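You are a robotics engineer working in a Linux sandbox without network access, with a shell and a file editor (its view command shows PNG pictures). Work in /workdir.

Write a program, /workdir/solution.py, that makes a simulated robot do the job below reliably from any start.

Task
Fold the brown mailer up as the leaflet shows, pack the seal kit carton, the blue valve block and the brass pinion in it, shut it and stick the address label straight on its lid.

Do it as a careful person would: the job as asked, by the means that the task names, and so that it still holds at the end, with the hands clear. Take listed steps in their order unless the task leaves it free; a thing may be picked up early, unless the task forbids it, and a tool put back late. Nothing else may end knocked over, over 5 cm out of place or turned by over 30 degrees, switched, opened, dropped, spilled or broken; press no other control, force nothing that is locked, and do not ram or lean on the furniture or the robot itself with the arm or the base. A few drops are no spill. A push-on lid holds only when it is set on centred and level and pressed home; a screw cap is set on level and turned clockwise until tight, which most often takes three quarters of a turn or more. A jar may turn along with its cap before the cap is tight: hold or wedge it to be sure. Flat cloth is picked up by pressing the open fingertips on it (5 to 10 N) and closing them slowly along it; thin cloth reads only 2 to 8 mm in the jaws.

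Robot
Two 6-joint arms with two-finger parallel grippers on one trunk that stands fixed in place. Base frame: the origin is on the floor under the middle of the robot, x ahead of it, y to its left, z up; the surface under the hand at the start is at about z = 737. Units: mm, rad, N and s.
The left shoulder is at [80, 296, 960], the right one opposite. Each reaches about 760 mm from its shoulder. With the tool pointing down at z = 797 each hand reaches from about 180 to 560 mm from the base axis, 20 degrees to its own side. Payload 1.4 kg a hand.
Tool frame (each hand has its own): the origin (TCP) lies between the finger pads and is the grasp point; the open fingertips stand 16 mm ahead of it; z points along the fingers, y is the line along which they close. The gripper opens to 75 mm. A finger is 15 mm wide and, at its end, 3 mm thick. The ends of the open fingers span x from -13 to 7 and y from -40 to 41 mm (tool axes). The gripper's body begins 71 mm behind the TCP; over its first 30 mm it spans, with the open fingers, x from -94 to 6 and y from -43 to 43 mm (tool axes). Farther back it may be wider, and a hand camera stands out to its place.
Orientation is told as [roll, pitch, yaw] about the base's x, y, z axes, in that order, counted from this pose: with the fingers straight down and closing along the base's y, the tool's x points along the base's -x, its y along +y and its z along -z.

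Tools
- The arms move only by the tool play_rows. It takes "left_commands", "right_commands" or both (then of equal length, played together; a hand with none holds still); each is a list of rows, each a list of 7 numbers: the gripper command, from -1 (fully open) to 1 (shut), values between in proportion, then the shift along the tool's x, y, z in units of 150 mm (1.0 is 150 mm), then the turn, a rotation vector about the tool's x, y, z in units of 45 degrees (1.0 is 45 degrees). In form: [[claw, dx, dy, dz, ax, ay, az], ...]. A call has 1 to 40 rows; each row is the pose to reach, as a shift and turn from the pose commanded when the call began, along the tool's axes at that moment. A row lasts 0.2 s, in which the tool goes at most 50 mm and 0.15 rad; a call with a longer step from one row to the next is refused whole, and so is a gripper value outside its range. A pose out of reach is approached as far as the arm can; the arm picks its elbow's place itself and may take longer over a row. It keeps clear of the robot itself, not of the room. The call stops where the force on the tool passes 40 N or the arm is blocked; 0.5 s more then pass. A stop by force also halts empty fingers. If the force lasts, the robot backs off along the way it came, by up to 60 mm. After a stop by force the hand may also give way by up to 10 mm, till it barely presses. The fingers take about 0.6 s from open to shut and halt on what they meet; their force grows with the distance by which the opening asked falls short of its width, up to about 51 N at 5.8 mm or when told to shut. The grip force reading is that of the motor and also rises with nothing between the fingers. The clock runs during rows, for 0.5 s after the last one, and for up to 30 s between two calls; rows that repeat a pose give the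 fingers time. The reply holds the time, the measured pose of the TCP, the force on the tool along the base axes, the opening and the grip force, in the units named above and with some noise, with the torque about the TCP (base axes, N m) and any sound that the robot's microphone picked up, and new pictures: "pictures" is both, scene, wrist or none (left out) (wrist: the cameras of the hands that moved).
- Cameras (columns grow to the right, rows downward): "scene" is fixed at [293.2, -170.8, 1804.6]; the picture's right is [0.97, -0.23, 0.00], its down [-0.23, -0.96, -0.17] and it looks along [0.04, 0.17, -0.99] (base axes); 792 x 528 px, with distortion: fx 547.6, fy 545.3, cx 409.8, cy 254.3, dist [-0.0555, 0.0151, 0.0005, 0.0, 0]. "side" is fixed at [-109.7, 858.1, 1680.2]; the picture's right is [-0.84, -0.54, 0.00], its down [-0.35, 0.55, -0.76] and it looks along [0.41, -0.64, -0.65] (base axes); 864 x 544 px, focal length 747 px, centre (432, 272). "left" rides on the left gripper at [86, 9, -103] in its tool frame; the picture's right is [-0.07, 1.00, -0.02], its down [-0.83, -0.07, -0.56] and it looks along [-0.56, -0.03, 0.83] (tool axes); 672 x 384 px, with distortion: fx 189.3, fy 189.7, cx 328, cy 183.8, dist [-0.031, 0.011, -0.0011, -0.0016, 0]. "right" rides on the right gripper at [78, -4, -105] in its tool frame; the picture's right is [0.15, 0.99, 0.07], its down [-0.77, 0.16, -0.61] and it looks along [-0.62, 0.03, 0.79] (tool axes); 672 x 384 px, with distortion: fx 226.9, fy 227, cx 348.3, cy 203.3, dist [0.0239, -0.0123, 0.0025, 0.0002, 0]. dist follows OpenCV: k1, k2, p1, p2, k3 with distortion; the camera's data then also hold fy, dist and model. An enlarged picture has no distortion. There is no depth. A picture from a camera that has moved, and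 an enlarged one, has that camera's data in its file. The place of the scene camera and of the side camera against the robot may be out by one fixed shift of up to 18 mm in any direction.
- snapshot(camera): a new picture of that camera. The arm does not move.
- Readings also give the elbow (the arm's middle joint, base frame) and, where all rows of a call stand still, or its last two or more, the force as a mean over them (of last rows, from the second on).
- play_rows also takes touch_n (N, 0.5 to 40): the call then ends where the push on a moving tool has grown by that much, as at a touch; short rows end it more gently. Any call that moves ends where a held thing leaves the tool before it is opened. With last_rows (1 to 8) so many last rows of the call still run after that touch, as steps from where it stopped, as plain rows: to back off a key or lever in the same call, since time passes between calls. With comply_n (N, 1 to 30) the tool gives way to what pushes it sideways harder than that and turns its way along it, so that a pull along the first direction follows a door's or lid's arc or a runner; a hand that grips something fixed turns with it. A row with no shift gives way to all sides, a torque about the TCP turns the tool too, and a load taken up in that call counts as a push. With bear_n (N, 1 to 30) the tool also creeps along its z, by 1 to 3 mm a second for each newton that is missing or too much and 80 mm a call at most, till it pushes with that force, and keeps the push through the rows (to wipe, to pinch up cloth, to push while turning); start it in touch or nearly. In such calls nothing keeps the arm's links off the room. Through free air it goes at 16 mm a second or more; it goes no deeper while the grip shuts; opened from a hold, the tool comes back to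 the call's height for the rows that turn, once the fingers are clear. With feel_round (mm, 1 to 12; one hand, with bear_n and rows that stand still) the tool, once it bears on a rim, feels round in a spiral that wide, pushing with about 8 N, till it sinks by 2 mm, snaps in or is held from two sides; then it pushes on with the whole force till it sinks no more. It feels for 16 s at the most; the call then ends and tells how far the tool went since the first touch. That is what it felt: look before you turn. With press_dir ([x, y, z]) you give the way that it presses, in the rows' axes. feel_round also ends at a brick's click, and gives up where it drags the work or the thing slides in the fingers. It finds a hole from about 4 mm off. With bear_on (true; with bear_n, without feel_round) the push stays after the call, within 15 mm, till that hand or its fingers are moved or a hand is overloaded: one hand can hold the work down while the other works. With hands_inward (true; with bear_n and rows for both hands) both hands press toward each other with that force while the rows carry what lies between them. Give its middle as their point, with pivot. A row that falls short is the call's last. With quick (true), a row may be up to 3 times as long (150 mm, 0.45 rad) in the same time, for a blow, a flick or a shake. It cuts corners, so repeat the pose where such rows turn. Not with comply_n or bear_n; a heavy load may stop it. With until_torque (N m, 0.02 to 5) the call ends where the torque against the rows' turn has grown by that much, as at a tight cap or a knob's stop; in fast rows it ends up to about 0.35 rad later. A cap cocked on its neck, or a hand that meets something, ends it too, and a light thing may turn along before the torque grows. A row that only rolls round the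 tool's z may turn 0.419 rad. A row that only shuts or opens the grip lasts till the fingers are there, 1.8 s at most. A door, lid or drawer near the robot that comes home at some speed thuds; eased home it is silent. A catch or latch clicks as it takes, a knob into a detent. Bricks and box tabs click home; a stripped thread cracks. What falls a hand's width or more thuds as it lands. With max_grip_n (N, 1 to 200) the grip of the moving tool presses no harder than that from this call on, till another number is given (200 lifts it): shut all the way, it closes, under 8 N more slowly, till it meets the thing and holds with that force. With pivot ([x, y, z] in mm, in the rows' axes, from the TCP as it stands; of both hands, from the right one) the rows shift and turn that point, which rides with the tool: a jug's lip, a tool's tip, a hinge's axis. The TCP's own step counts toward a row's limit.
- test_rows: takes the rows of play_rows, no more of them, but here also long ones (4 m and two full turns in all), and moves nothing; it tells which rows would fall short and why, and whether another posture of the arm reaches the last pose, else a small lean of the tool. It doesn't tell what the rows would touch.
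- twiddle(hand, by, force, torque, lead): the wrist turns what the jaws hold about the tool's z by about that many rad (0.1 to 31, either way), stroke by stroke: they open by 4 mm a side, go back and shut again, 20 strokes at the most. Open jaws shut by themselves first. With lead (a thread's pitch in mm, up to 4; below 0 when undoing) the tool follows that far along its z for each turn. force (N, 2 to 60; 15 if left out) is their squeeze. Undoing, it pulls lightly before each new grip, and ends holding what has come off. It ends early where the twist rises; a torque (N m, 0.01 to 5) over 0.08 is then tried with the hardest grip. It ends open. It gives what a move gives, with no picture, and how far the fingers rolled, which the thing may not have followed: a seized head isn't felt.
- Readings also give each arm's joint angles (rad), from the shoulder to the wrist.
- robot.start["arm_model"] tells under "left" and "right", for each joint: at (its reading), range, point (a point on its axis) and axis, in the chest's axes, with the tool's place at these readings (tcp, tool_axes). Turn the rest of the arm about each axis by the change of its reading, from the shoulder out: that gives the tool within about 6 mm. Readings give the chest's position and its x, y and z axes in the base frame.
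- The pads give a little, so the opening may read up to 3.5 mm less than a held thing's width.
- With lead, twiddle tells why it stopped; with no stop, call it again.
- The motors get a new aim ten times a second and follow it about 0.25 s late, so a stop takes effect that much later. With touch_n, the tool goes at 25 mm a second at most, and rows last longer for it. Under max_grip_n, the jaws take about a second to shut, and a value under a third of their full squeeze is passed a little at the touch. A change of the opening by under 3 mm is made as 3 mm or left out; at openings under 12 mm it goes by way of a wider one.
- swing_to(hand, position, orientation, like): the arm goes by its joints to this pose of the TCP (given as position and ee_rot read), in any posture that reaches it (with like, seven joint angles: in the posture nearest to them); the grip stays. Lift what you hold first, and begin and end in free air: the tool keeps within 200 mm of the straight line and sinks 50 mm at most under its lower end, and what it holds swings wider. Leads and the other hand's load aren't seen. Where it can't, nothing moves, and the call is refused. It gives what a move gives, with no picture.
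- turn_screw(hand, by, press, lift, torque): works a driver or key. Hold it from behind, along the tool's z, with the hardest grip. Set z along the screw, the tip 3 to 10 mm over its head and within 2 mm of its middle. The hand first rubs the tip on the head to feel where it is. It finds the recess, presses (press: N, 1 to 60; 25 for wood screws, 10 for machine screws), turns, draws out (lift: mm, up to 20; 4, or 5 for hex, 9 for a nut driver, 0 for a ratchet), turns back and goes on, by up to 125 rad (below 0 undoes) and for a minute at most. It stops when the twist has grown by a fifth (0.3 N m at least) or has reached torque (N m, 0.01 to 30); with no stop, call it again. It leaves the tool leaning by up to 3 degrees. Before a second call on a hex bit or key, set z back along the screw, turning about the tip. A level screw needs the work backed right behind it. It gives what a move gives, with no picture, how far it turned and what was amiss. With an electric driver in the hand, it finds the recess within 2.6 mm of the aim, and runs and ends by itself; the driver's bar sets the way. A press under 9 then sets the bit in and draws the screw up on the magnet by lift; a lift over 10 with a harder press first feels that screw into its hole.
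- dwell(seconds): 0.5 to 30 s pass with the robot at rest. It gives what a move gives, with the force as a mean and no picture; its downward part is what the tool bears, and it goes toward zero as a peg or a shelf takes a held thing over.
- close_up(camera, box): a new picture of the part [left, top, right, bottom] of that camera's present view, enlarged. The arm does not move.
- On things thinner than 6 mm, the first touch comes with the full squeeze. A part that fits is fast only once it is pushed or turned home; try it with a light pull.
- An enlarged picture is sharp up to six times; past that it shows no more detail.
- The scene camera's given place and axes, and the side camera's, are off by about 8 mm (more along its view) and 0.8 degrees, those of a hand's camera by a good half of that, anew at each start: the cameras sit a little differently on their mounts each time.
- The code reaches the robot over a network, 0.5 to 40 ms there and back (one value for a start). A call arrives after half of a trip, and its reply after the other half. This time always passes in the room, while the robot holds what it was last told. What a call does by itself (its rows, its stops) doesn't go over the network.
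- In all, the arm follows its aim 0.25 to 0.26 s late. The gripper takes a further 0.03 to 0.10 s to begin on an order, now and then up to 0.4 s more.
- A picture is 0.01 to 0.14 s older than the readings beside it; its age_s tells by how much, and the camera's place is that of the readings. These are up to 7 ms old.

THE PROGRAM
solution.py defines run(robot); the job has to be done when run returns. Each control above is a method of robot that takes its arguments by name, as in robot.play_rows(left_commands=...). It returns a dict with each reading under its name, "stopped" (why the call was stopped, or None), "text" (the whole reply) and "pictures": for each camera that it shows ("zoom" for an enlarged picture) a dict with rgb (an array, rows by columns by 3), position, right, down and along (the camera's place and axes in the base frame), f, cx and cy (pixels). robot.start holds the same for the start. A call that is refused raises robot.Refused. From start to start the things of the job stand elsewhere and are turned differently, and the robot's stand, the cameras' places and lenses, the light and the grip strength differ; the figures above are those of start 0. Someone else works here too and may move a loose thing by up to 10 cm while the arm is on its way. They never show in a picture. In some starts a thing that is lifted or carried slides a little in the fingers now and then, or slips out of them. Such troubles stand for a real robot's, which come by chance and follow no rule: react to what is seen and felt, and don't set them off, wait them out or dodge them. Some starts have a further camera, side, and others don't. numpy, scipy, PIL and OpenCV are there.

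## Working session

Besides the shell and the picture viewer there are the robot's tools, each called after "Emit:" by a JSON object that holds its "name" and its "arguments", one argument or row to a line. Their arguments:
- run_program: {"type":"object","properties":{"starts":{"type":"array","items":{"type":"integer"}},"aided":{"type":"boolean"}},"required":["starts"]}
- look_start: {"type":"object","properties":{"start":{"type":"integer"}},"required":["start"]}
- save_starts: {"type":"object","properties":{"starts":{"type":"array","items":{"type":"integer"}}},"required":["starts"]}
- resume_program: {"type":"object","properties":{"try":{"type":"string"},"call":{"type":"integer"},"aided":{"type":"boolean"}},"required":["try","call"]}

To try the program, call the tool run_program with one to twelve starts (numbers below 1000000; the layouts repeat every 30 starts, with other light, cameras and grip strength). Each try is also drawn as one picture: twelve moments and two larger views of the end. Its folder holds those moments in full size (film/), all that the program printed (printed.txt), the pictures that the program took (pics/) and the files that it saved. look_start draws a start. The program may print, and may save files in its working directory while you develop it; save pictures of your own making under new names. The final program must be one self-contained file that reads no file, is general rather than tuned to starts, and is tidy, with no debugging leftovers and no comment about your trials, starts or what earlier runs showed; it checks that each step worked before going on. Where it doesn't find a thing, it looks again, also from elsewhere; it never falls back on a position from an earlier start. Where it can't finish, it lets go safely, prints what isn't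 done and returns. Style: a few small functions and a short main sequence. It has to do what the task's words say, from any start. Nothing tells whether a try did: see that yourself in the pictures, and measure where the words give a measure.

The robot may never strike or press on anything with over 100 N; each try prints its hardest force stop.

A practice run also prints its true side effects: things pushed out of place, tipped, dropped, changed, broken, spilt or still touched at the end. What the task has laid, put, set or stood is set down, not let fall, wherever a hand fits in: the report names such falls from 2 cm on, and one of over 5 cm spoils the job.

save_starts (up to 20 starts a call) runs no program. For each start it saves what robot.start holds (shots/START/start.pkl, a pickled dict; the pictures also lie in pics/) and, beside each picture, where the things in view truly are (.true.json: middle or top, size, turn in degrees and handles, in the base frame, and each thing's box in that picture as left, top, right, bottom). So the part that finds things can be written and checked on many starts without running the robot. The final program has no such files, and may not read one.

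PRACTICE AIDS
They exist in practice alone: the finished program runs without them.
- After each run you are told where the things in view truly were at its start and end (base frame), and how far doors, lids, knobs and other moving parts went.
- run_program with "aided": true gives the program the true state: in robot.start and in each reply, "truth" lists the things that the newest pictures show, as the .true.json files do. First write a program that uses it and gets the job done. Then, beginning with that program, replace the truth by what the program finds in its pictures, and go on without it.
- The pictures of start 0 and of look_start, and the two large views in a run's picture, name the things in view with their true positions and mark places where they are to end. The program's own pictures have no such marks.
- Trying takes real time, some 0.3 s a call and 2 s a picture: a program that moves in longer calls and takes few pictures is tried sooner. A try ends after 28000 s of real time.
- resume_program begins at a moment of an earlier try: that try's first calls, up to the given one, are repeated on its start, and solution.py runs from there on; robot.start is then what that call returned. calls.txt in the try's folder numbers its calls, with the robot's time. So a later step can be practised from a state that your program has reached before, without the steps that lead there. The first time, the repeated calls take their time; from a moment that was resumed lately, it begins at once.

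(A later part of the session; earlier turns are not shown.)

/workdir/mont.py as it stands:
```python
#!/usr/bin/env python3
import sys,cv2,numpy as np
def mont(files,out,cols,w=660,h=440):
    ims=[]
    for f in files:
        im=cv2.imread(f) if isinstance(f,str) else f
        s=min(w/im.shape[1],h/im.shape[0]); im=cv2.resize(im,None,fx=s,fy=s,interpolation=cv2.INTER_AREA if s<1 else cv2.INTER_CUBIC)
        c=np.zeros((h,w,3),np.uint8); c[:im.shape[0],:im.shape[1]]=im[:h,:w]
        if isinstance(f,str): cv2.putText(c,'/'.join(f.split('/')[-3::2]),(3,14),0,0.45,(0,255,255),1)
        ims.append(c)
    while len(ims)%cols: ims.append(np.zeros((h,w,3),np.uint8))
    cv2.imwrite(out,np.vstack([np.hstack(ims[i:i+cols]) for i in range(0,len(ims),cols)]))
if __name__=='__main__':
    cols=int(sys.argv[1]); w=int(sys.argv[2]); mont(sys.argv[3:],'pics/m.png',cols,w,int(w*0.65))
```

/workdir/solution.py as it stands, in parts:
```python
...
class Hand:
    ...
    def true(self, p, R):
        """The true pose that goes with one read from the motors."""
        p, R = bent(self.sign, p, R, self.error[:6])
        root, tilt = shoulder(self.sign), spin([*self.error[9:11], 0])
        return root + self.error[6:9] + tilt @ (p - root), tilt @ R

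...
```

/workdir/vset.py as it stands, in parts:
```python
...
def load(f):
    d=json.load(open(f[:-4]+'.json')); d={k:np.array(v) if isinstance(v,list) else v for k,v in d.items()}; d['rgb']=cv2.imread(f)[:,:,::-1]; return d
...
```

```bash
cd /workdir && cat src/find.py; sed -n 120,140p src/dev.py; cat mk mkfinal sm lg
```

```text
# ---------------------------------------------------------------- finding the things

LOOKS = [((0, 60, 120), -Z, Y - X), ((40, 190, 50), (0, -0.1, -1), -X), ((0, 120, 60), (0, -1.2, -1), -X),
         ((60, 60, 50), (0.6, -0.3, -1), -X), ((20, 40, 50), (0.6, -0.4, -1), Y), ((-90, 70, 50), -Z, Y),
         ((-60, 200, 100), -Z, Y - X)]


def seek(bench, name):
    """Looks for a thing all over the table, if need be with the hands' cameras too. Returns its place and heading."""
    bench.park()
    depth = 760 if name in PARTS else 650
    wanted = PATTERNS.get(name) or bench.box.pattern(), vec(780 - depth / 2, 80, bench.box.pose[2]), depth, 1420
    found = [spot(bench.overview(), *wanted)]
    for hand, x, y in (bench.left, 390, 340), (bench.left, 280, 520), (bench.right, 390, -380):
        if found[-1][0] < 0.42:
            bench.swing(hand, vec(x, y, 950), DOWN)
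            found.append(spot(bench.view(hand), *wanted))
            bench.park(hand)
    score, place, heading = max(found, key=lambda f: f[0])
    spotted(bench, name, score, place, heading, len(found))  #DEV
    bench.expect(score > 0.32, f"the {name} is not to be seen")
    return place, heading


def calibrate(bench, around):
    """Learns where the hands and the cameras truly are, from pictures of the flat blank taken around a given pose."""
    views = {hand: [] for hand in bench.hands}
    for hand in bench.hands:
        bench.go(hand, to(gap=75))
        for p, pointing, camera_side in LOOKS:
            p, R = around.placed(hand.sign, p, attitude(pointing, camera_side))[:2]
            if room(bench.blocks, hand.sign, *hand.aim_for(p, R, 0 * X), 75) > 6:
                with suppress(Failed):
                    bench.travel(hand, p, R)
                    views[hand].append(bench.view(hand))
        bench.park(hand)
    everything = sum(views.values(), [bench.overview(bench.box(90, 0, 0), 330)])
    keep(bench, *everything)  #DEV
    if not bench.scene_error.any():
        bench.scene_error[:3] = rough_shift(everything[1:], bench.box)
        bench.box.pose[:3] += bench.scene_error[:3]
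    unknowns = [(bench.box.pose, (30, 30, 10, 5)), (bench.scene_error, SCENE_SPREAD)] + [(hand.error, ARM_SPREAD) for hand in views]
    count = align(everything, bench.box, unknowns, 40, [match_fingertips(v) for v in views.values()])
    calibrated(bench, count, len(everything))  #DEV
    if count < 200 * len(everything):
        for error, _ in unknowns[1:]:
            error[:] = 0
        raise Failed("the cameras do not agree on where the mailer lies")


def map_table(bench):
    """The bare top is what has the table's smoothly changing colour and hangs together with the mailer's place."""
    view, grid = bench.overview(), TABLE + bench.box.pose[2] * Z
    rgb, colour, (x, y, _) = sample(view.rgb, view.pixels(grid)), table_colour(view, grid), np.moveaxis(grid / 500, -1, 0)
    terms = np.dstack([x ** 0, x, y, x * x, x * y, y * y])
    for limit in 0.5, 0.4, 0.35:
        top = contrast(rgb, colour)[..., 3] < limit
        colour = (terms @ np.linalg.lstsq(terms[top], rgb[top], rcond=None)[0]).clip(0)
    shade = (contrast(rgb, 0.85 * colour)[..., 3] < 0.35) & (grid @ X > bench.box.pose[0] + 100)  # nearer, it may be the floor
    card = covered(bench.box.faces(), bench.box(1e4 * Z), grid.reshape(-1, 3)).reshape(top.shape)
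    parts = [np.linalg.norm(grid - place, axis=-1) < 55 for place, _ in bench.parts.values()]
    top = ndimage.median_filter(top, 5) | ndimage.binary_dilation(card, iterations=2) | np.any(parts, axis=0)
    top |= ndimage.binary_erosion(shade | ndimage.binary_dilation(card, iterations=3), iterations=2)
    cores = ndimage.label(ndimage.distance_transform_edt(top) > 10)[0]
    top = ndimage.distance_transform_edt(cores != np.median(cores[card & (cores > 0)])) <= 10
    top |= card | ndimage.binary_closing(top, iterations=4)
    bench.free_top = 5 * (ndimage.distance_transform_edt(top) - ndimage.distance_transform_edt(~top))
    save(np.nan_to_num(np.where((abs(bench.free_top) < 6)[..., None], (255, 0, 0), rgb))[::-1, ::-1].astype(np.uint8))  #DEV


def fit_label(view, label):
    """Fits the label's outline to a picture, from several headings."""
    tries = [Label(*label.pose + (0, 0, 0, turn)) for turn in (0, -12, 12, -24, 24)]
    label.pose = max(tries, key=lambda each: align([view], each, [(each.pose, (8, 8, 0, 5))], 14)).pose


def find_label(bench):
    place, heading = seek(bench, "label")
    label = bench.label
    label.pose[:] = *place + 75 * Z, heading
    fit_label(bench.overview(label.pose[:3], 160), label)
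    spotted(bench, 'label', 1, label.pose[:3], label.pose[3], 0)  #DEV
    bench.blocks = [*BODY, (label.pose[:3] + 23 * toward(X, Y, label.pose[3]) - 75 * Z, label.pose[3], (71, 60, 75))]


def survey(bench):
    place, heading = seek(bench, "mailer")
    bench.box = Mailer(*place, heading)
    calibrate(bench, Mailer(380, 0, 820, 0))
    find_label(bench)
    for _ in range(2):
        if label_grip(bench, (-1, 1))[1] < 5:
            nudge_feeder(bench)
    bench.label.camera_side = label_grip(bench, (-1, 1))[0][1]
    bench.parts = {name: seek(bench, name) for name in PARTS}
    map_table(bench)


# ---------------------------------------------------------------- making room

NEAREST = 290  # how near to the robot the hands can still work on the mailer


def apart(a, b):
    """How far poses of the mailer are from each other, in mm at its flaps."""
    return np.sqrt((a - b) ** 2 @ vec(1, 1, 0, 9))


class Need:
    """The space that one way of doing a step takes around the mailer, and the place chosen for it."""

    def __init__(self, bench, box, action):
        rehearsal = Rehearsal(bench, box)
        action(rehearsal)
        self.action, self.fold, self.poses = action, rehearsal.box.fold, list(rehearsal.poses.values())
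        grid = box(ground(100 * X, 480, 480, 60).reshape(-1, 3))
        self.outline = box.local(np.vstack([rim(box)[0], grid[covered(box.faces(), box(1e4 * Z), grid)]])) * LEVEL
        halfway = Mailer(0, 0, 0, 0)
        halfway.fold = {name: (box.fold[name] + self.fold[name]) / 2 for name in PANELS}
        self.raised = np.array([60 * Z] + [p for corners, _ in halfway.faces() for p in corners if p[2] > 25])  # flat card fits under the chest
        self.place = None

    def room(self, bench, places):
        R = np.array([spin(heading * Z) for heading in places[:, 3]])
        least = np.minimum(self.spare(bench, places) / 2, outside(places[:, None, :3] + self.raised @ R.swapaxes(1, 2), *CHEST))
        for sign, p, axes, gap in self.poses:
            fit = least > -15
            least[fit] = np.minimum(least[fit], room(bench.blocks, sign, places[fit, :3] + R[fit] @ p, R[fit] @ axes, gap))
        return least

    def spare(self, bench, places):
        """How far the outline stays from what is in its way. It may hang over the table's near edge."""
        spokes = np.array([self.outline @ spin(heading * Z).T for heading in places[:, 3]])
        edge, overhang = places[:, None, :3] + spokes, (0.3 + abs(self.outline @ Y) / 500) * (67 - spokes @ X).clip(0)
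        return np.minimum((bench.inland(edge) + overhang).min(1), outside(edge, *bench.blocks[-1]))

    def route(self, bench, start):
        """Poses from `start` to the chosen place, each moved aside as far as the outline needs, but not under the robot's chest."""
        aside = np.array([(x, y, 0, 0) for x in range(-120, 41, 8) for y in range(-80, 81, 16)])
        poses = np.linspace(start, self.place, int(apart(start, self.place) / 20) + 3)[1:]
        poses[:, 2] = start[2]
        for pose in poses[:-1]:
            moves = aside[pose[0] + aside[:, 0] >= min(start[0], NEAREST)]
            pose += moves[(self.spare(bench, pose + moves).clip(None, 6) - np.linalg.norm(moves, axis=1) / 3).argmax()]
        return poses


def make_plan(bench):
    """Chooses how each step is done and where the mailer lies for it, so that the hands have room and it is seldom moved."""
    z, options = bench.box.pose[2], {}
    places = np.array([(x, y, z, h) for x in range(NEAREST, 451, 10) for y in range(-100, 221, 20) for h in range(-40, 36, 5)])
    box, cost = Mailer(390, 0, z, 0), apart(places, bench.box.pose) / 100

    def trips(place):
        return apart(places, place) / 40 + 2 * (places != place).any(1)

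    for name, (_, _, ways) in STEPS.items():
        needs = [Need(bench, box, way) for way in ways]
        rooms = np.array([need.room(bench, places) for need in needs])
        cost = [(trips(place) + cost).min() for place in places] + 10 * np.exp(-rooms.max(0) / 3) + (apart(places, box.pose) / 180) ** 2
        options[name], box.fold = (needs, rooms, cost), needs[0].fold
    best = cost.argmin()
    for name, (needs, rooms, cost) in reversed(options.items()):
        best = (trips(places[best]) + cost).argmin()
        bench.plan = {name: needs[rooms[:, best].clip(None, 10).argmax()], **bench.plan}
        bench.plan[name].place = places[best]
        bench.plan[name].note = f'{rooms[:, best].max():.0f}' + 'abcd'[rooms[:, best].clip(None, 10).argmax()] * (len(rooms) > 1)  #DEV
    planned(bench)  #DEV


def make_room(bench, name):
    """Slides the mailer to the place chosen for a step, unless it lies well enough."""
    need, slide = bench.plan[name], STEPS[name][0]
    for slack in 2, 2, 2.5, 3, 4, 6:
        here, there = need.room(bench, np.array([bench.box.pose, need.place]))
        if apart(bench.box.pose, need.place) < (32 if here > min(there - slack, 5) else 2.5 * slack):
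            return
        bench.park()
        log('  route', *('(%.0f,%.0f,%.0f)' % tuple(p[[0, 1, 3]]) for p in need.route(bench, bench.box.pose)))  #DEV
        slide(bench, [pose for pose in need.route(bench, bench.box.pose) if abs(pose[3] - bench.box.pose[3]) < 42])
        bench.locate()
    raise Failed("the mailer does not slide to where there is room")


def drag(bench, route, grip=vec(10, 140, 3)):
    """Presses a fingertip of each hand on the mailer and slides it along. The fingers go a quarter farther, as they creep on the card."""
    box, heading = bench.box, (bench.box.pose[3] + route[-1][3]) / 2
    stops = [box] + [Mailer(*box.pose + 1.25 * (pose - box.pose)) for pose in route]
    askew = spin(-heading * Z) * (0.87, 0.87, 1) if abs(heading) > 32 else np.eye(3)

    def stroke(choice):
        p, R = choice
        return [to(box(p + 40 * Z), R, 0), *landing(box(p), 8),
                *(to(b(p), force=3 * unit(b(p) - a(p)) - 8 * Z, speed=300) for a, b in zip(stops, stops[1:]))]

    strokes = {}
    for hand in bench.hands:
        p = askew @ (grip * (1, hand.sign, 1))
        out = unit((box(p) - shoulder(hand.sign)) * LEVEL)
        choices = [(p + ahead * X, attitude(k * out - Z - 0.2 * hand.sign * Y, side))
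                   for ahead in (0, 35) for side in (-X, hand.sign * np.cross(Z, out)) for k in (0, 0.3, 0.6)]
        strokes[hand] = stroke(bench.easiest(hand, choices, stroke)[0])
        bench.travel(hand, *strokes[hand][0][:2])
    bench.move({hand: path[:4] for hand, path in strokes.items()})
    bench.move({hand: path[4:] for hand, path in strokes.items()})
    state(bench, 'drag')  #DEV
    for _ in range(2):
        bench.move({hand: [to(hand.p + (path[-1][0] - hand.at).clip(-8, 8) * LEVEL, force=None)] for hand, path in strokes.items()})
    state(bench, 'drag')  #DEV
    bench.move({hand: [to(hand.at, force=-8 * Z), to(), to(hand.at + 20 * Z)] for hand in strokes})
    box.pose[:] = route[-1]
    bench.retreat()
            step(A); state(A, name + ' done')
    except Exception as e:
        failure(A, 'EXC', e)
def failure(A, kind, e):
    import traceback
    log(kind, repr(e)[:130], *[f'{f.name}:{f.lineno}' for f in traceback.extract_tb(e.__traceback__) if f.name not in ('run', 'persist', 'work', 'go', 'move', 'play', 'note', 'expect', '<lambda>')]); state(A, 'exc')
    log(*[l for l in REPLY[0]['text'].split('\n') if 'reach' in l]); shot(A, kind)
STAGES = [('survey', lambda A: persist(A, survey)), ('setup', make_plan), ('layout', lambda A: persist(A, lay_out))] + [(k, lambda A, n=n: persist(A, partial(carry_out, name=n))) for k, n in zip('front bend earL earR bearR bearL rollL rollR carton block pinion shut label rub'.split(), STEPS)] + [('end', lambda A: (A.park(), A.robot.snapshot(camera='scene'), verdict(A), shot(A, 'end', (0, 0, 74), 150), check_label(A)))]
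def wrench(A, h, about):
    q = joints(h.sign, *h.reading); P, W = chain(h.sign, q)
    w = np.linalg.solve(np.c_[np.cross(W, h.reading[0] - P), W], (joints(h.sign, *h.aim) - q) * STIFFNESS)
    return w[:3] @ A.box.R, (w[3:] + np.cross(h.at - A.box(about), w[:3])) @ A.box.R
def tipshot(A, h, tag='', r=70):
    c = A.robot.snapshot(camera=h.side)['pictures'][h.side]; u = proj(c, h.reading[0])[0]
    save(A.robot.close_up(camera=h.side, box=[int(u[0] - r), int(u[1] - r * .6), int(u[0] + r), int(u[1] + r * .6)])['pictures']['zoom']['rgb'], tag)
#!/usr/bin/env python3
# mk exp.py [stop=STAGE] [from=RUN:STAGE]
import zlib,sys,os,base64,pickle
os.chdir('/workdir'); o=dict(a.split('=') for a in sys.argv[1:] if '=' in a); fs=[a for a in sys.argv[1:] if '=' not in a]
s=''.join(open(f).read() for f in [f'src/{n}.py' for n in 'kin motion model vision bench find fold pack shut label main dev'.split() if os.path.exists(f'src/{n}.py')]+fs)
res=None
if 'from' in o:
    run,st=o['from'].split(':'); b=open(f'runs/{run}/ck_{st}.pkl','rb').read(); res=(o.get('as',st),base64.b64encode(b).decode()); print('resume',run,'call',pickle.loads(zlib.decompress(b))['call'])
s+=f'\nRESUME={res!r}\nSTOP={o.get("stop")!r}\n'
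open('solution.py','w').write(s); compile(s,'solution.py','exec'); os.system('date')
#!/usr/bin/env python3
import re,os
os.chdir('/workdir')
s='"""Folds the mailer, packs the three parts in it, shuts it and sticks the address label on its lid."""\n'
s+=''.join(open(f'src/{n}.py').read() for n in 'kin motion model vision bench find fold pack shut label main'.split())
s=''.join(l.replace('#FINAL ','') for l in s.splitlines(True) if not l.rstrip().endswith('#DEV'))
open('solution.py','w').write(s); open('final.py','w').write(s); compile(s,'solution.py','exec')
assert not re.search(r'(?<![.\w])(log|state|shot|keep|save|spotted|located)\(',s)
print(len(s.splitlines()),'lines; longest',max(map(len,s.splitlines()))); os.system('date')
#!/bin/bash
# sm RUNPREFIX : summary
cd /workdir; date; for d in $(ls -d runs/$1* | sort -V); do echo "# $d: $(grep '^== ' $d/log.txt | tail -n 1), drags $(( $(grep -c '^\[drag' $d/log.txt) / 2 )), lifts $(grep -c '^\[lift' $d/log.txt), presses $(grep -c '^\[sq' $d/log.txt)"; grep -E '^(RETRY|EXC|VERDICT|NOTE)' $d/log.txt | sed 's/  */ /g' | cut -c1-${2:-260}; done
#!/bin/bash
# lg RUN_startN FROM TO [width]
echo "#### $1"; sed -n "/^== $2 /,/^== $3 /p" /workdir/runs/$1/log.txt | grep -v ' done\]' | sed 's/  */ /g; s/-0\.0/0/g; s/\[ /[/g' | cut -c1-${4:-170}
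```

```bash
cd /workdir && ./mont.py 4 380 $(for d in runs/116_*; do ls $d/pics/*zoom.png | sort -V | tail -n 1; done) && ls runs/116_start317 runs/116_start317/film && ls runs/116_start317/pics | sort -V | tail -n 40 | tr '\n' ' '
```

```text
runs/116_start317:
calls.txt
film
film.png
pics
printed.txt
solution.py

runs/116_start317/film:
00_0s.png
01_35s.png
02_79s.png
03_114s.png
04_161s.png
05_200s.png
06_285s.png
07_362s.png
08_499s.png
09_674s.png
10_744s.png
11_816s.png
408_zoom.json 408_zoom.png 415_zoom.json 415_zoom.png 416_zoom.json 416_zoom.png 420_left.json 420_left.png 426_zoom.json 426_zoom.png 433_zoom.json 433_zoom.png 434_zoom.json 434_zoom.png 496_zoom.json 496_zoom.png 497_zoom.json 497_zoom.png 500_scene.json 500_scene.png 501_zoom.json 501_zoom.png 502_scene.json 502_scene.png 508_right.json 508_right.png 509_zoom.json 509_zoom.png 513_zoom.json 513_zoom.png 531_zoom.json 531_zoom.png 532_zoom.json 532_zoom.png 541_zoom.json 541_zoom.png 543_zoom.json 543_zoom.png 544_zoom.json 544_zoom.png 
```

View /workdir/pics/m.png

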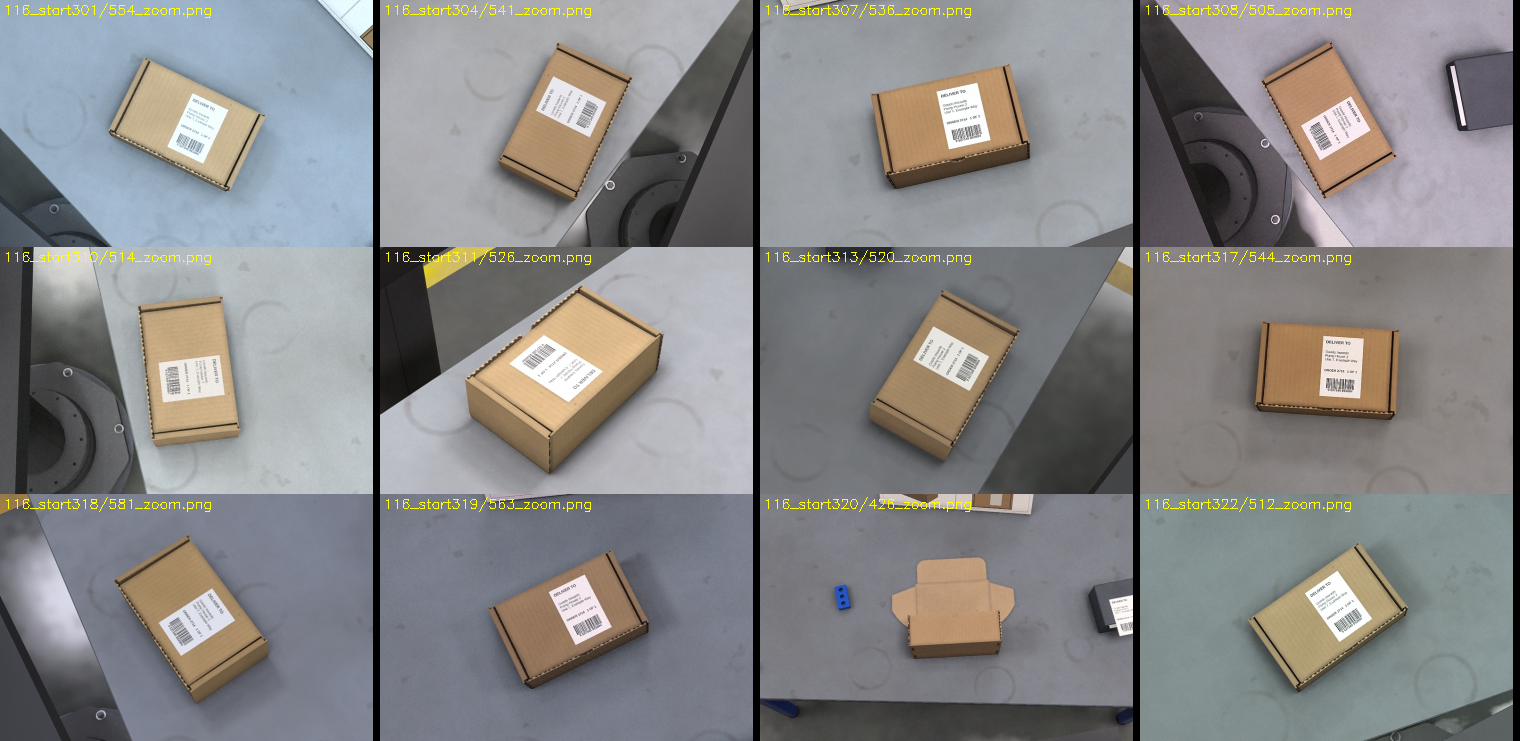

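```bash
cd /workdir && ./mont.py 3 500 runs/116_start317/pics/{416,433,434}_zoom.png
```

```text
(no output)
```

View /workdir/pics/m.png

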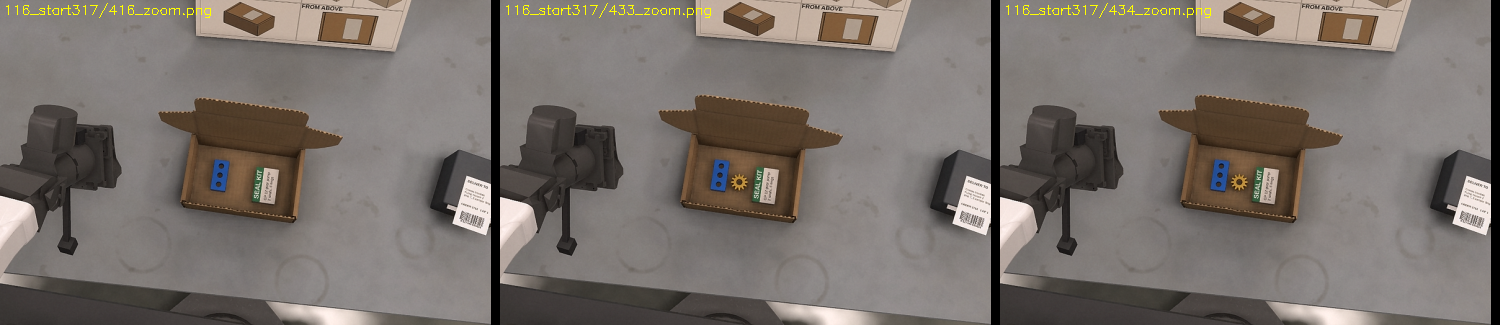

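```bash
cd /workdir && ls runs | grep -E '^11[78]' ; cat runs/117_start320/log.txt | sed 's/  */ /g' | cut -c1-220; echo; cat runs/118_start320/log.txt | sed 's/  */ /g' | cut -c1-220; ls exp | tail -n 10
```

```text
117_start320
118_start320
== survey call 0
 mailer 0.73 n1 [ 412. -108.] -12 err [-2.4 22.6] 1
 cal 3720 13 [ 411.1 -127.4 742.9 -13.1] [-2.9 3.6 6.4 -0.1] [ -0. -16.7 -1.5 -0.1 -0.1 -0.2] [-0.6 0.1 -0.1 -2.2 1.4 2.2] [ 0.5 0.2 0.1 1.6 -0.5 0.7]
 label 0.75 n1 [ 421. -529.] 2 err [-1. 4.2] 0
 label 1.00 n0 [ 421. -531.] 1 err [-1.3 2.8] -1
 carton 0.59 n1 [450. 312.] 4 err [ 2.4 -2.5] -2
 block 0.79 n1 [612. 108.] 14 err [ 1.3 -3.1] 0
 pinion 0.79 n1 [464. 189.] 30 err [ 2.7 -2.5] 80
[survey done] 28 l=(-565,560,215 e 13,-4,2 w75 F0.4,0.2,1.6 N1) r=(-300,-484,218 e -7,-11,-1 w75 F0.2,0.3,0.1 N5) box=414,-131,738,-13,0
== setup call 38
plan (400,0,-5) 15b 15a (390,0,0) 25 25 18 16 12a 15 26 26 26 7 (420,0,15) 7 23
[setup done] 28 
== layout call 38
 carton 0.61 n-1 [442. 309.] 4 err [-5.6 -5.5] -2
[grip] 89 l=(-66,434,2 e 0,-0,-1 w45 F0.2,0.2,-0.7 N1) r=(-306,-493,216 e -0,-2,1 w75 F0.1,-0.2,0.8 N0) carton=-66,440,8,17,0
aside carton [460. 380. 742.9] 85.0
[down] 92 l=(-67,505,2 e -0,0,-2 w45 F0.8,0.0,-1.7 N3) carton=-68,511,8,24,0
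 carton 0.60 n1 [464. 382.] 10 err [ 3.2 -3.5] -1
 pinion 0.69 n-1 [458. 178.] 44 err [ -4.3 -14. ] -86
[grip] 112 l=(-21,315,2 e -1,-1,-1 w30 F0.1,0.1,-0.3 N2) pinion=-25,324,8,-40,0
aside pinion [480. 470. 742.9] 84.0
[down] 116 l=(-70,596,2 e 1,2,-2 w30 F1.0,0.4,-1.9 N1) pinion=-74,599,8,-47,0
 pinion 0.76 n1 [480. 468.] 24 err [ 5. -4.4] 84
 block 0.72 n-1 [625. 101.] 16 err [-36.7 -18. ] 2
[grip] 136 l=(150,273,2 e -0,0,-1 w0 F0.2,0.0,-0.2 N1) block=214,307,8,27,0
[down] 136 
 block 0.79 n1 [690. 118.] 14 err [-0.2 -4.5] 0
[press] 152 l=(221,300,11 e 2,1,5 w0 F-1.0,-0.0,-4.1 N8)
[drawn] 156 l=(78,331,9 e 1,3,5 w0 F-2.3,-0.1,-2.5 N4) block=71,336,8,27,0
 block 0.80 n1 [559. 180.] 12 err [ 2.2 -2.8] -2
 block 0.69 n-1 [552. 172.] 16 err [ -4.8 -10.8] 2
[grip] 175 l=(73,329,4 e -1,-0,-3 w30 F0.3,0.1,-0.8 N2) block=71,339,8,30,1
aside block [550. 410. 742.9] 85.0
[down] 179 l=(11,556,3 e 2,-1,-3 w30 F1.3,0.2,-1.8 N3) block=9,560,8,27,0
 block 0.79 n1 [552. 412.] 14 err [ 4.7 -4.3] 0
 loc k6 0.81 [ 411. -127. -13.] err [ 0.1 -0.1 0. ]
 route (410,-112,-12) (408,-96,-11) (407,-80,-10) (406,-64,-9) (404,-48,-8) (403,-32,-7) (401,-16,-6) (400,0,-5)
[drag] 202 l=(-66,293,-5 e 1,-1,8 w0 F-1.4,2.7,-4.4 N6) r=(-14,16,-4 e -1,-0,7 w0 F-0.8,1.7,-4.0 N5) box=397,-15,738,-8,0
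[drag] 203 l=(-66,293,-5 e 4,-5,8 w0 F-1.5,2.4,-4.4 N5) r=(-14,17,-4 e -4,-3,7 w0 F-0.7,1.7,-4.0 N6)
 loc k7 0.80 [395. -12. -8.] err [ 0.7 -1.3 0.1]
 cal 4071 15 [396.7 -14. 736.3 -7.9] [-0.3 -0. -0.2 0.1] [ 0.1 -17.3 -10.1 -0.2 -0.2 -0.1] [-0.3 0.6 0.4 -2.6 0.7 2.3] [-0.2 0.5 0.3 1.6 -0.3 0.5]
[layout done] 269 l=(-470,494,218 e 1,-0,5 w75 F0.2,0.1,1.7 N1) r=(-322,-575,220 e 2,-0,4 w74 F0.2,0.2,1.6 N5)
== front call 175

fine.py
g.py
near.py
peel.py
spike.py
t.py
tab1.py
tab2.py
tight.py
tr.pycat: runs/118_start320/log.txt: No such file or directory
```

```bash
cd /workdir && ls runs/118_start320 runs/118_start320/pics | head -60; cat runs/118_start320/printed.txt | head -40; wc -l runs/118_start320/solution.py; head -c 1500 runs/118_start320/solution.py; sed -n 60,110p runs/116_start320/calls.txt | cut -c1-160
```

```text
runs/118_start320:
calls.txt
film
film.png
pics
printed.txt
solution.py

runs/118_start320/pics:
076_left.json
076_left.png
077_scene.json
077_scene.png
078_zoom.json
078_zoom.png
{'left_position': [625.1, 40.1, 757.1], 'left_ee_rot': [0.83, -0.042, -1.986], 'left_ft_force': [6.6, -3.3, 0.3], 'left_grip_width': 0.0, 'left_joint angles': [0.513, 1.086, 0.0, 1.422, -0.197, 1.616, -1.473]}
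t: 122.7
left_position: [625.1, 40.1, 757.1]
left_ee_rot: [0.83, -0.042, -1.986]
left_ft_force: [6.6, -3.3, 0.3]
left_torque: [-0.01, -0.05, -0.02]
left_grip_width: 0.0
left_finger_force: 34.9
left_joint angles: [0.513, 1.086, 0.0, 1.422, -0.197, 1.616, -1.473]
left_elbow: [281.0, 175.1, 1083.1]
right_position: [-7.6, -545.5, 974.2]
right_ee_rot: [0.002, -0.025, -1.571]
right_ft_force: [1.6, 2.2, 
[('blue valve block', [637.0, 30.0, 745.0], 12.0), ('blue valve block', [637.0, 30.0, 745.0], 12.0)]
10 runs/118_start320/solution.py
import numpy as np
def run(robot):
    s = robot.start
    print({k: s[k] for k in ('left_position','left_ee_rot','left_ft_force','left_grip_width','left_joint angles') if k in s})
    print(s['text'][:400])
    r = robot.snapshot(camera='left')
    c = robot.snapshot(camera='scene'); h, w = c['pictures']['scene']['rgb'].shape[:2]
    print([(t['name'], t['centre'], t['yaw']) for t in r['truth'] + c['truth'] if 'block' in t['name']])
    robot.close_up(camera='scene', box=[int(w*.26), int(h*.36), int(w*.42), int(h*.52)])
    raise SystemExit
60 119.7 s play_rows
61 122.0 s play_rows
62 125.2 s play_rows
63 127.9 s play_rows
64 129.2 s play_rows
65 131.2 s swing_to
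66 131.2 s snapshot
67 138.5 s swing_to
68 139.4 s play_rows
69 141.8 s play_rows
70 144.9 s play_rows
71 147.6 s play_rows
72 148.9 s play_rows
73 150.9 s swing_to
74 150.9 s snapshot
75 158.0 s swing_to
76 158.9 s play_rows
77 161.2 s play_rows
78 164.4 s play_rows
79 167.1 s play_rows
80 168.4 s play_rows
81 170.4 s swing_to
82 170.4 s snapshot
83 177.3 s swing_to
84 178.3 s play_rows
85 180.6 s play_rows
86 183.7 s play_rows
87 186.4 s play_rows
88 187.8 s play_rows
89 189.8 s swing_to
90 189.8 s snapshot
91 194.3 s close_up
92 196.7 s swing_to
93 198.0 s play_rows
94 199.9 s swing_to
95 201.0 s play_rows
96 203.6 s play_rows
97 205.9 s play_rows
98 206.6 s play_rows
99 207.3 s play_rows
100 208.6 s play_rows
101 211.1 s play_rows
102 212.2 s play_rows
103 214.7 s play_rows
104 215.9 s play_rows
105 217.8 s swing_to
106 219.9 s swing_to
107 219.9 s close_up
108 222.2 s swing_to
109 223.5 s play_rows
110 225.5 s swing_to
```

```bash
cd /workdir && cat src/vision.py; grep -n "PATTERNS" -A14 src/model.py | head -60
```

```text
# ---------------------------------------------------------------- seeing

ARM_SPREAD = vec(1, 1, 1, 3, 3, 3, 10, 5, 3, 0.8, 0.8, 4, 4, 4, 0.3, 0.3, 0.3)
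SCENE_SPREAD = vec(25, 25, 15, 0.6, 0.6, 0.6)


class View:
    """A picture. Its camera's place is put right by `error`, which may get better known later."""

    def __init__(self, picture, error, hand=None):
        self.data, self.error, self.hand, self.reading = picture, error, hand, hand and hand.reading
        self.rgb = cv2.GaussianBlur(picture["rgb"].astype("f"), (0, 0), 0.8)
        self.light = self.rgb.mean(2)
        self.brown = (self.rgb[..., 0] - self.rgb[..., 2]) / (self.light + 20)

    def camera(self):
        eye, axes = self.data["position"], np.column_stack([self.data[k] for k in ("right", "down", "along")])
        if not self.hand:
            return eye + self.error[:3], spin(self.error[3:]) @ axes
        (p0, R0), (p, R) = self.reading, self.hand.true(*self.reading)
        return p + R @ ((eye - p0) @ R0 + self.error[11:14]), R @ spin(self.error[14:]) @ R0.T @ axes

    def pixels(self, points):
        (eye, axes), lens = self.camera(), self.data
        d = (points - eye) @ axes
        x, y = np.moveaxis(d[..., :2] / np.maximum(d[..., 2:], 1), -1, 0).clip(-9, 9)
        r, (k1, k2, p1, p2, k3) = np.minimum(x * x + y * y, 6), lens.get("dist", np.zeros(5))
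        bulge = 1 + r * (k1 + r * (k2 + r * k3))
        return np.stack([lens["cx"] + lens["f"] * (x * bulge + 2 * p1 * x * y + p2 * (r + 2 * x * x)),
                         lens["cy"] + lens.get("fy", lens["f"]) * (y * bulge + p1 * (r + 2 * y * y) + 2 * p2 * x * y)], -1)


def sample(image, pixels):
    return cv2.remap(image, pixels.astype("f"), None, cv2.INTER_LINEAR, borderValue=(np.nan,) * 3)


def match_edges(view, thing, reach):
    """Pairs the thing's silhouette with the edges that the picture shows within `reach` pixels of it.
    Returns a function of the thing's corners that tells by how many pixels each pair misses."""
    faces = thing.faces()
    weights, skin, along, out = silhouette(faces, view.camera()[0], thing.thickness)
    points = weights @ np.vstack([c for c, _ in faces]) + skin
    here, ahead, outside = view.pixels(np.array([points, points + along, points + out]))
    normal = unit((ahead - here)[:, ::-1] * (1, -1) + 1e-9)
    normal *= np.sign((normal * (outside - here)).sum(1))[:, None]
    offsets = np.arange(-reach - 3, reach + 3.1, 0.5)
    lines = here[:, None] + offsets[:, None] * normal[:, None]
    step = np.nan_to_num(thing.edges(sample(view.brown, lines), sample(view.light, lines)))
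    found = step.max(1) > 0.07
    goal = (here * normal).sum(1) + offsets[6:-6][step.argmax(1)]
    return lambda corners: ((view.pixels(weights @ corners + skin) * normal).sum(1) - goal)[found]


def match_fingertips(views):
    """The same for a hand's open fingertips: they are what stays dark in all of its pictures."""
    view, light = views[0], np.max([v.light for v in views], axis=0)

    def tips(back=0):
        p, R = view.hand.true(*view.reading)
        return view.pixels(p + np.array([(6, 39, -back), (6, -39, -back)]) @ R.T)

    seen = []
    for tip, root in zip(tips(), tips(20)):
        near = tip + np.moveaxis(np.mgrid[-22:22:0.25, -22:22:0.25], 0, -1)
        patch = sample(light, near)
        dark = near[patch < np.percentile(patch, (3, 50)).mean()]
        ahead = dark @ unit(tip - root)
        seen.append(dark[ahead > ahead.max() - 2].mean(0))
    return lambda corners: np.tile((tips() - seen).ravel(), 100)


def align(views, thing, unknowns, reach=24, also=()):
    """Tunes the unknowns, given as (array, spread), until the thing's silhouette fits the pictures.
    Returns how many points of it lie on an edge in the end."""
    spread = np.concatenate([np.broadcast_to(s, len(a)) for a, s in unknowns])
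    start = np.concatenate([a for a, _ in unknowns])

    def misses(change):
        values = iter(start + change * spread)
        for array, _ in unknowns:
            array[:] = [next(values) for _ in array]
        corners = np.vstack([c for c, _ in thing.faces()])
        return np.concatenate([pair(corners) for pair in pairs])

    change, nudges = np.zeros(len(start)), np.eye(len(start))
    for width in np.geomspace(reach, 3, 7).round():
        pairs = [match_edges(view, thing, width) for view in views] + list(also)
        miss = misses(change)
        slope = np.column_stack([misses(change + 0.01 * nudge) - miss for nudge in nudges]) / 0.01
        step = 0 * change
        for _ in range(6):
            weighted = slope.T / (1 + ((miss + slope @ step) * 4 / width) ** 2) / (10 * width)
            step = -np.linalg.solve(weighted @ slope + nudges, weighted @ miss + change)
        change += step
        miss = misses(change)
    return (abs(miss) < 1.5).sum()


def rough_shift(views, box):
    """By how much the mailer has to be shifted to have the most card inside its outline and the least outside."""
    (points, out), shifts = rim(box), ground(0 * X, 160, 160, 5).reshape(-1, 1, 3)
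    card = [[sample(view.brown, view.pixels(points + shifts + k * out)) for k in (-24, -8, 8, 24)] for view in views]
    return shifts[np.nansum(np.einsum("vksp,k->svp", card, (1, 1, -1, -1)), axis=(1, 2)).argmax(), 0]


def solid(outline, height, sides, top):
    return [(oblong(*outline, height * k), colour) for k, colour in ((0, sides), (0.5, sides), (1, top))]


# How the things look on a table that is GREY: height, mm for each pixel, and coloured faces.
GREY, CARD = vec(150, 150, 150), vec(190, 155, 110)
CIRCLE = np.array([toward(X, Y, a) for a in range(0, 360, 20)])
PATTERNS = {
    "label": (75, 4, solid((-24, 94, -60, 60), 75, (45, 45, 48), (82, 82, 88)) + [(oblong(-48, 48, -32, 32, 75), (195, 195, 192))]),
    "carton": (16, 2.5, solid((-35, 35, -23, 23), 16, (115, 113, 108), (205, 205, 200)) + [(oblong(-35, 35, 6, 23, 16), (85, 155, 110))]),
    "block": (16, 2.5, solid((-33, 33, -16, 16), 16, (20, 55, 125), (30, 85, 170))),
    "pinion": (16, 2.5, [(r * CIRCLE + z * Z, colour) for r, z, colour in (
        (17, 0, (80, 70, 50)), (17, 8, (80, 70, 50)), (14, 16, (175, 152, 95)), (4, 16, (80, 70, 50)))])}


def ground(middle, length, width, step):
    """A level grid of points around `middle`."""
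    return middle + np.moveaxis(np.mgrid[-length / 2:length / 2:step, -width / 2:width / 2:step, :1][..., 0], 0, -1)


def table_colour(view, grid):
    pixels = view.pixels(grid)
    brown = sample(view.brown, pixels)
    return np.nanmedian(sample(view.rgb, pixels)[brown < np.nanpercentile(brown, 30) + 0.15], axis=0)


def contrast(rgb, table):
    """How colours differ from the table's: lighter, warmer, greener, and in all. Great differences level off at 1."""
    shades = np.nan_to_num(np.log((rgb + 15) / (table + 15)), nan=-1) @ vec((0.3, 0.3, 0.3), (1, 0, -1), (-1, 2, -1)).T
    size = np.linalg.norm(shades, axis=-1, keepdims=True)
    return (np.dstack([shades, size]) / np.hypot(size, 0.3)).astype("f")


def matches(view, pattern, middle, length, width, turns, step, shade=1):
    """The few best of the places `step` mm apart, as (score, place, heading), where the table is `shade` times as light as in the middle."""
    (height, coarse, faces), eye = pattern, view.camera()[0] - middle
    r = int((max(np.linalg.norm(corners[:, :2], axis=1).max() for corners, _ in faces) + 6 * coarse) / step)
    grid = ground(middle + height * Z, length + 2 * r * step, width + 2 * r * step, step)
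    table = shade * table_colour(view, ground(middle + height * Z, min(length, 150) + 2 * r * step, min(width, 750) + 2 * r * step, 2 * step))
    seen, best, headings = contrast(sample(view.rgb, view.pixels(grid)), table), -np.inf, 0
    for angle in turns:
        drawn = np.tile(GREY, (2 * r + 1, 2 * r + 1, 1))
        for corners, colour in faces:
            rays = corners @ spin(angle * Z).T - eye
            outline = (eye + rays * (height - eye[2]) / rays[:, 2:])[:, 1::-1] / step + r
            cv2.fillPoly(drawn, [np.int32(outline * 16)], tuple(colour), shift=4)
        ideal = contrast(drawn, GREY)
        near = ndimage.distance_transform_edt(ideal[..., 3] == 0) * step < 5.5 * coarse
        score = (2 * cv2.matchTemplate(seen, ideal, cv2.TM_CCORR)
                 - cv2.matchTemplate((seen ** 2).sum(2), near.astype("f"), cv2.TM_CCORR)) / (ideal ** 2).sum()
        best, headings = np.maximum(score, best), np.where(score > best, angle, headings)
    peaks = best == ndimage.maximum_filter(best, r)
    return sorted(zip(best[peaks], grid[r:-r, r:-r][peaks] - height * Z, headings[peaks]), key=lambda f: -f[0])[:6]


def spot(view, pattern, middle, length, width, turns=range(0, 360, 12)):
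    """Seeks a thing on a part of the table. Returns how well it matches (1 at best), its place and its heading."""
    step = pattern[1]
    found = [each for shade in (0.89, 1, 1.1) for each in matches(view, pattern, middle, length, width, turns, step, shade)]
    found = [matches(view, pattern, place, 8 * step, 8 * step, turns, step)[0] for _, place, _ in found]
    found = [matches(view, pattern, place, 6 * step, 6 * step, heading + np.arange(-8, 9, 2), step / 2.5)[0] for _, place, heading in found]
    score, place, heading = max(found, key=lambda f: f[0])
    return score, place, (heading + 180) % 360 - 180
```

```bash
cd /workdir && ./mont.py 2 700 runs/118_start320/pics/076_left.png runs/118_start320/pics/078_zoom.png; ls runs/116_start320/pics | sort -V | head -60 | tr '\n' ' '
```

```text
000_left.json 000_left.png 000_right.json 000_right.png 000_scene.json 000_scene.png 000_side.json 000_side.png 003_scene.json 003_scene.png 007_left.json 007_left.png 009_left.json 009_left.png 011_left.json 011_left.png 013_left.json 013_left.png 015_left.json 015_left.png 018_left.json 018_left.png 022_right.json 022_right.png 025_right.json 025_right.png 027_right.json 027_right.png 029_right.json 029_right.png 031_right.json 031_right.png 033_right.json 033_right.png 036_zoom.json 036_zoom.png 037_scene.json 037_scene.png 038_zoom.json 038_zoom.png 039_scene.json 039_scene.png 040_scene.json 040_scene.png 041_scene.json 041_scene.png 042_scene.json 042_scene.png 047_left.json 047_left.png 058_scene.json 058_scene.png 063_left.json 063_left.png 067_scene.json 067_scene.png 077_scene.json 077_scene.png 087_scene.json 087_scene.png 
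```

View /workdir/pics/m.png

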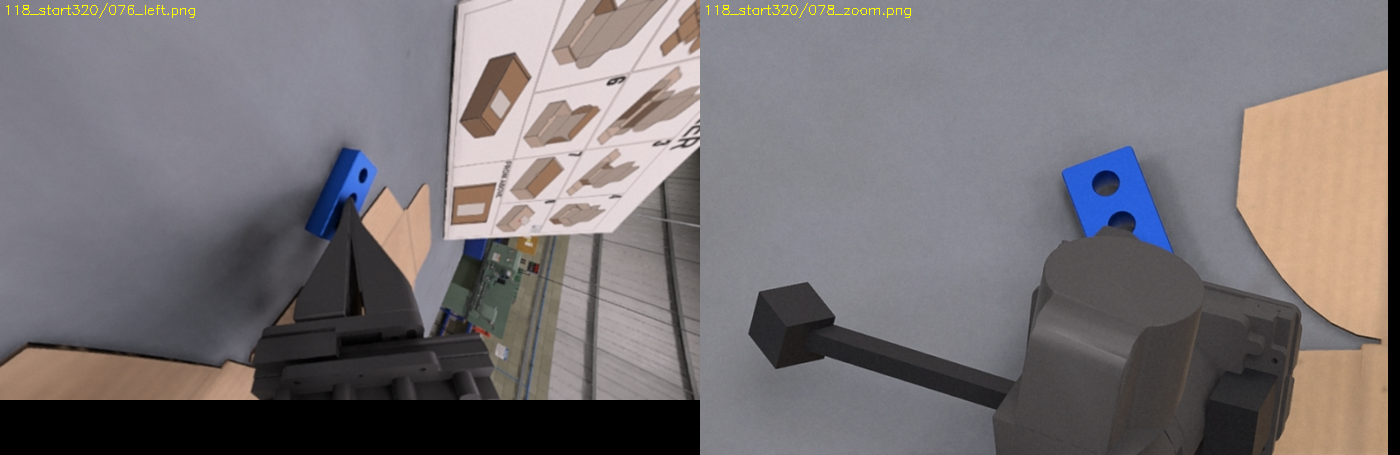

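```bash
cd /workdir && cat runs/118_start320/pics/076_left.json; python3 -c "
import cv2
im=cv2.imread('runs/118_start320/pics/076_left.png')[125:250,280:380]
cv2.imwrite('pics/m.png',cv2.resize(im,None,fx=7,fy=7,interpolation=cv2.INTER_CUBIC))"
```

```text
{"position": [594.0, 152.6, 827.2], "right": [0.5487, -0.3515, 0.7586], "down": [-0.7854, -0.5279, 0.3234], "along": [0.2867, -0.7732, -0.5657], "f": 211.5, "cx": 339.0, "cy": 190.5, "fy": 211.5, "dist": [-0.0013, 0.015, -0.0007, -0.0001, 0], "model": "radial", "age_s": 0.087}
```

View /workdir/pics/m.png

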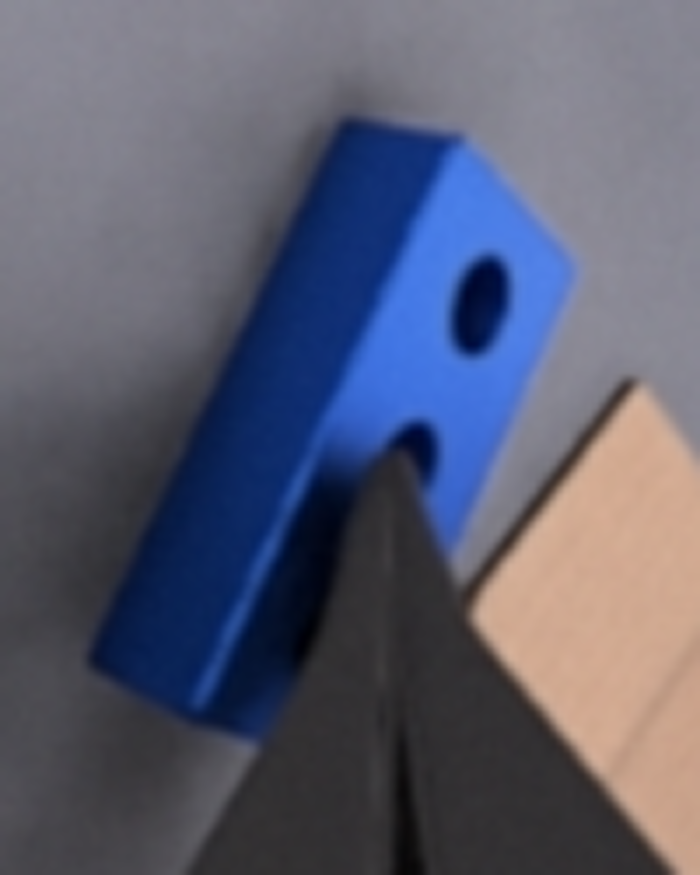

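```bash
cd /workdir && cmp solution.py old/solution_115_final.py && python3 - <<'E'
import cv2, json, numpy as np
from scipy.spatial.transform import Rotation
from scipy.optimize import least_squares
import solution as S
np.set_printoptions(precision=1,suppress=True)
c=json.load(open('runs/118_start320/pics/076_left.json'))
px=np.array([(462,135),(578,268),(197,712),(342,118),(88,660),(480,305)])/7+(280,125)-0.43
# block frame: x along length (far end +), y toward camera side +, z up
P=np.array([(33,16,16),(33,-16,16),(-33,16,16),(33,16,0),(-33,16,0),(20,0,16)],float)
K=np.array([[c['f'],0,c['cx']],[0,c['fy'],c['cy']],[0,0,1]])
ok,r,t=cv2.solvePnP(P,px,K,np.array(c['dist']),flags=cv2.SOLVEPNP_SQPNP)
print(cv2.projectPoints(P,r,t,K,np.array(c['dist']))[0].reshape(-1,2)-px)
Rb=cv2.Rodrigues(r)[0]; A=np.column_stack([c['right'],c['down'],c['along']]); eye=np.array(c['position'])
R=Rotation.from_euler('xyz',[0.83,-0.042,-1.986]).as_matrix()@S.DOWN
tip=np.array([625.1,40.1,757.1])+R@S.TIP
print('tip reading',tip,'block origin in reading frame',eye+A@t.ravel(),'block axes',(A@Rb).round(2)*100)
print('tip in block frame',Rb.T@(A.T@(tip-eye)-t.ravel()))
print('tool x in block',Rb.T@A.T@R[:,0]*100,'z',Rb.T@A.T@R[:,2]*100)
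E
python3 - <<'E'
import json,glob
for f in sorted(glob.glob('/workdir/shots/*/pics/*scene*.true.json'))[:12]:
    d=json.load(open(f)); d=d if isinstance(d,list) else d.get('things',d)
    print(f.split('/')[3],[(t['name'][-6:],t.get('size')) for t in d if any(k in t['name'] for k in ('block','pinion','carton'))])
E
```

```text
[[-0.4 -0.3]
 [-0.1  0.2]
 [-0.1  0.2]
 [ 0.5 -0.4]
 [ 0.3  0. ]
 [-0.3  0.3]]
tip reading [634.9  33.1 746.4] block origin in reading frame [639.1  24.7 717.6] block axes [[ 97. -22.   7.]
 [ 22.  97.   3.]
 [ -7.  -2. 100.]]
tip in block frame [-4.4  8.6 28.7]
tool x in block [59.8 80.1  1.5] z [ 62.3 -45.3 -63.8]
0 [('carton', [71.0, 46.0, 17.0]), (' block', [71.0, 34.0, 16.0]), ('pinion', [35.0, 35.0, 16.0])]
1 [('carton', [75.0, 48.0, 17.0]), (' block', [68.0, 33.0, 16.0]), ('pinion', [33.0, 33.0, 16.0])]
10 [('carton', [67.0, 43.0, 15.0]), (' block', [68.0, 33.0, 16.0]), ('pinion', [37.0, 37.0, 17.0])]
1010 [('carton', [72.0, 46.0, 16.0]), (' block', [63.0, 31.0, 16.0]), ('pinion', [33.0, 33.0, 16.0])]
11 [('carton', [69.0, 44.0, 17.0]), (' block', [68.0, 33.0, 16.0]), ('pinion', [37.0, 37.0, 17.0])]
12 [('carton', [70.0, 45.0, 16.0]), (' block', [67.0, 32.0, 16.0]), ('pinion', [34.0, 34.0, 16.0])]
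120 [('carton', [71.0, 46.0, 17.0]), (' block', [71.0, 34.0, 16.0]), ('pinion', [35.0, 35.0, 16.0])]
120001 [('carton', [75.0, 48.0, 17.0]), (' block', [68.0, 33.0, 16.0]), ('pinion', [33.0, 33.0, 16.0])]
12026 [('carton', [71.0, 46.0, 16.0]), (' block', [70.0, 34.0, 16.0]), ('pinion', [36.0, 36.0, 16.0])]
121 [('carton', [75.0, 48.0, 17.0]), (' block', [68.0, 33.0, 16.0]), ('pinion', [33.0, 33.0, 16.0])]
122 [('carton', [75.0, 48.0, 15.0]), (' block', [62.0, 30.0, 17.0]), ('pinion', [35.0, 35.0, 17.0])]
123 [('carton', [66.0, 42.0, 16.0]), (' block', [63.0, 31.0, 16.0]), ('pinion', [34.0, 34.0, 17.0])]
```

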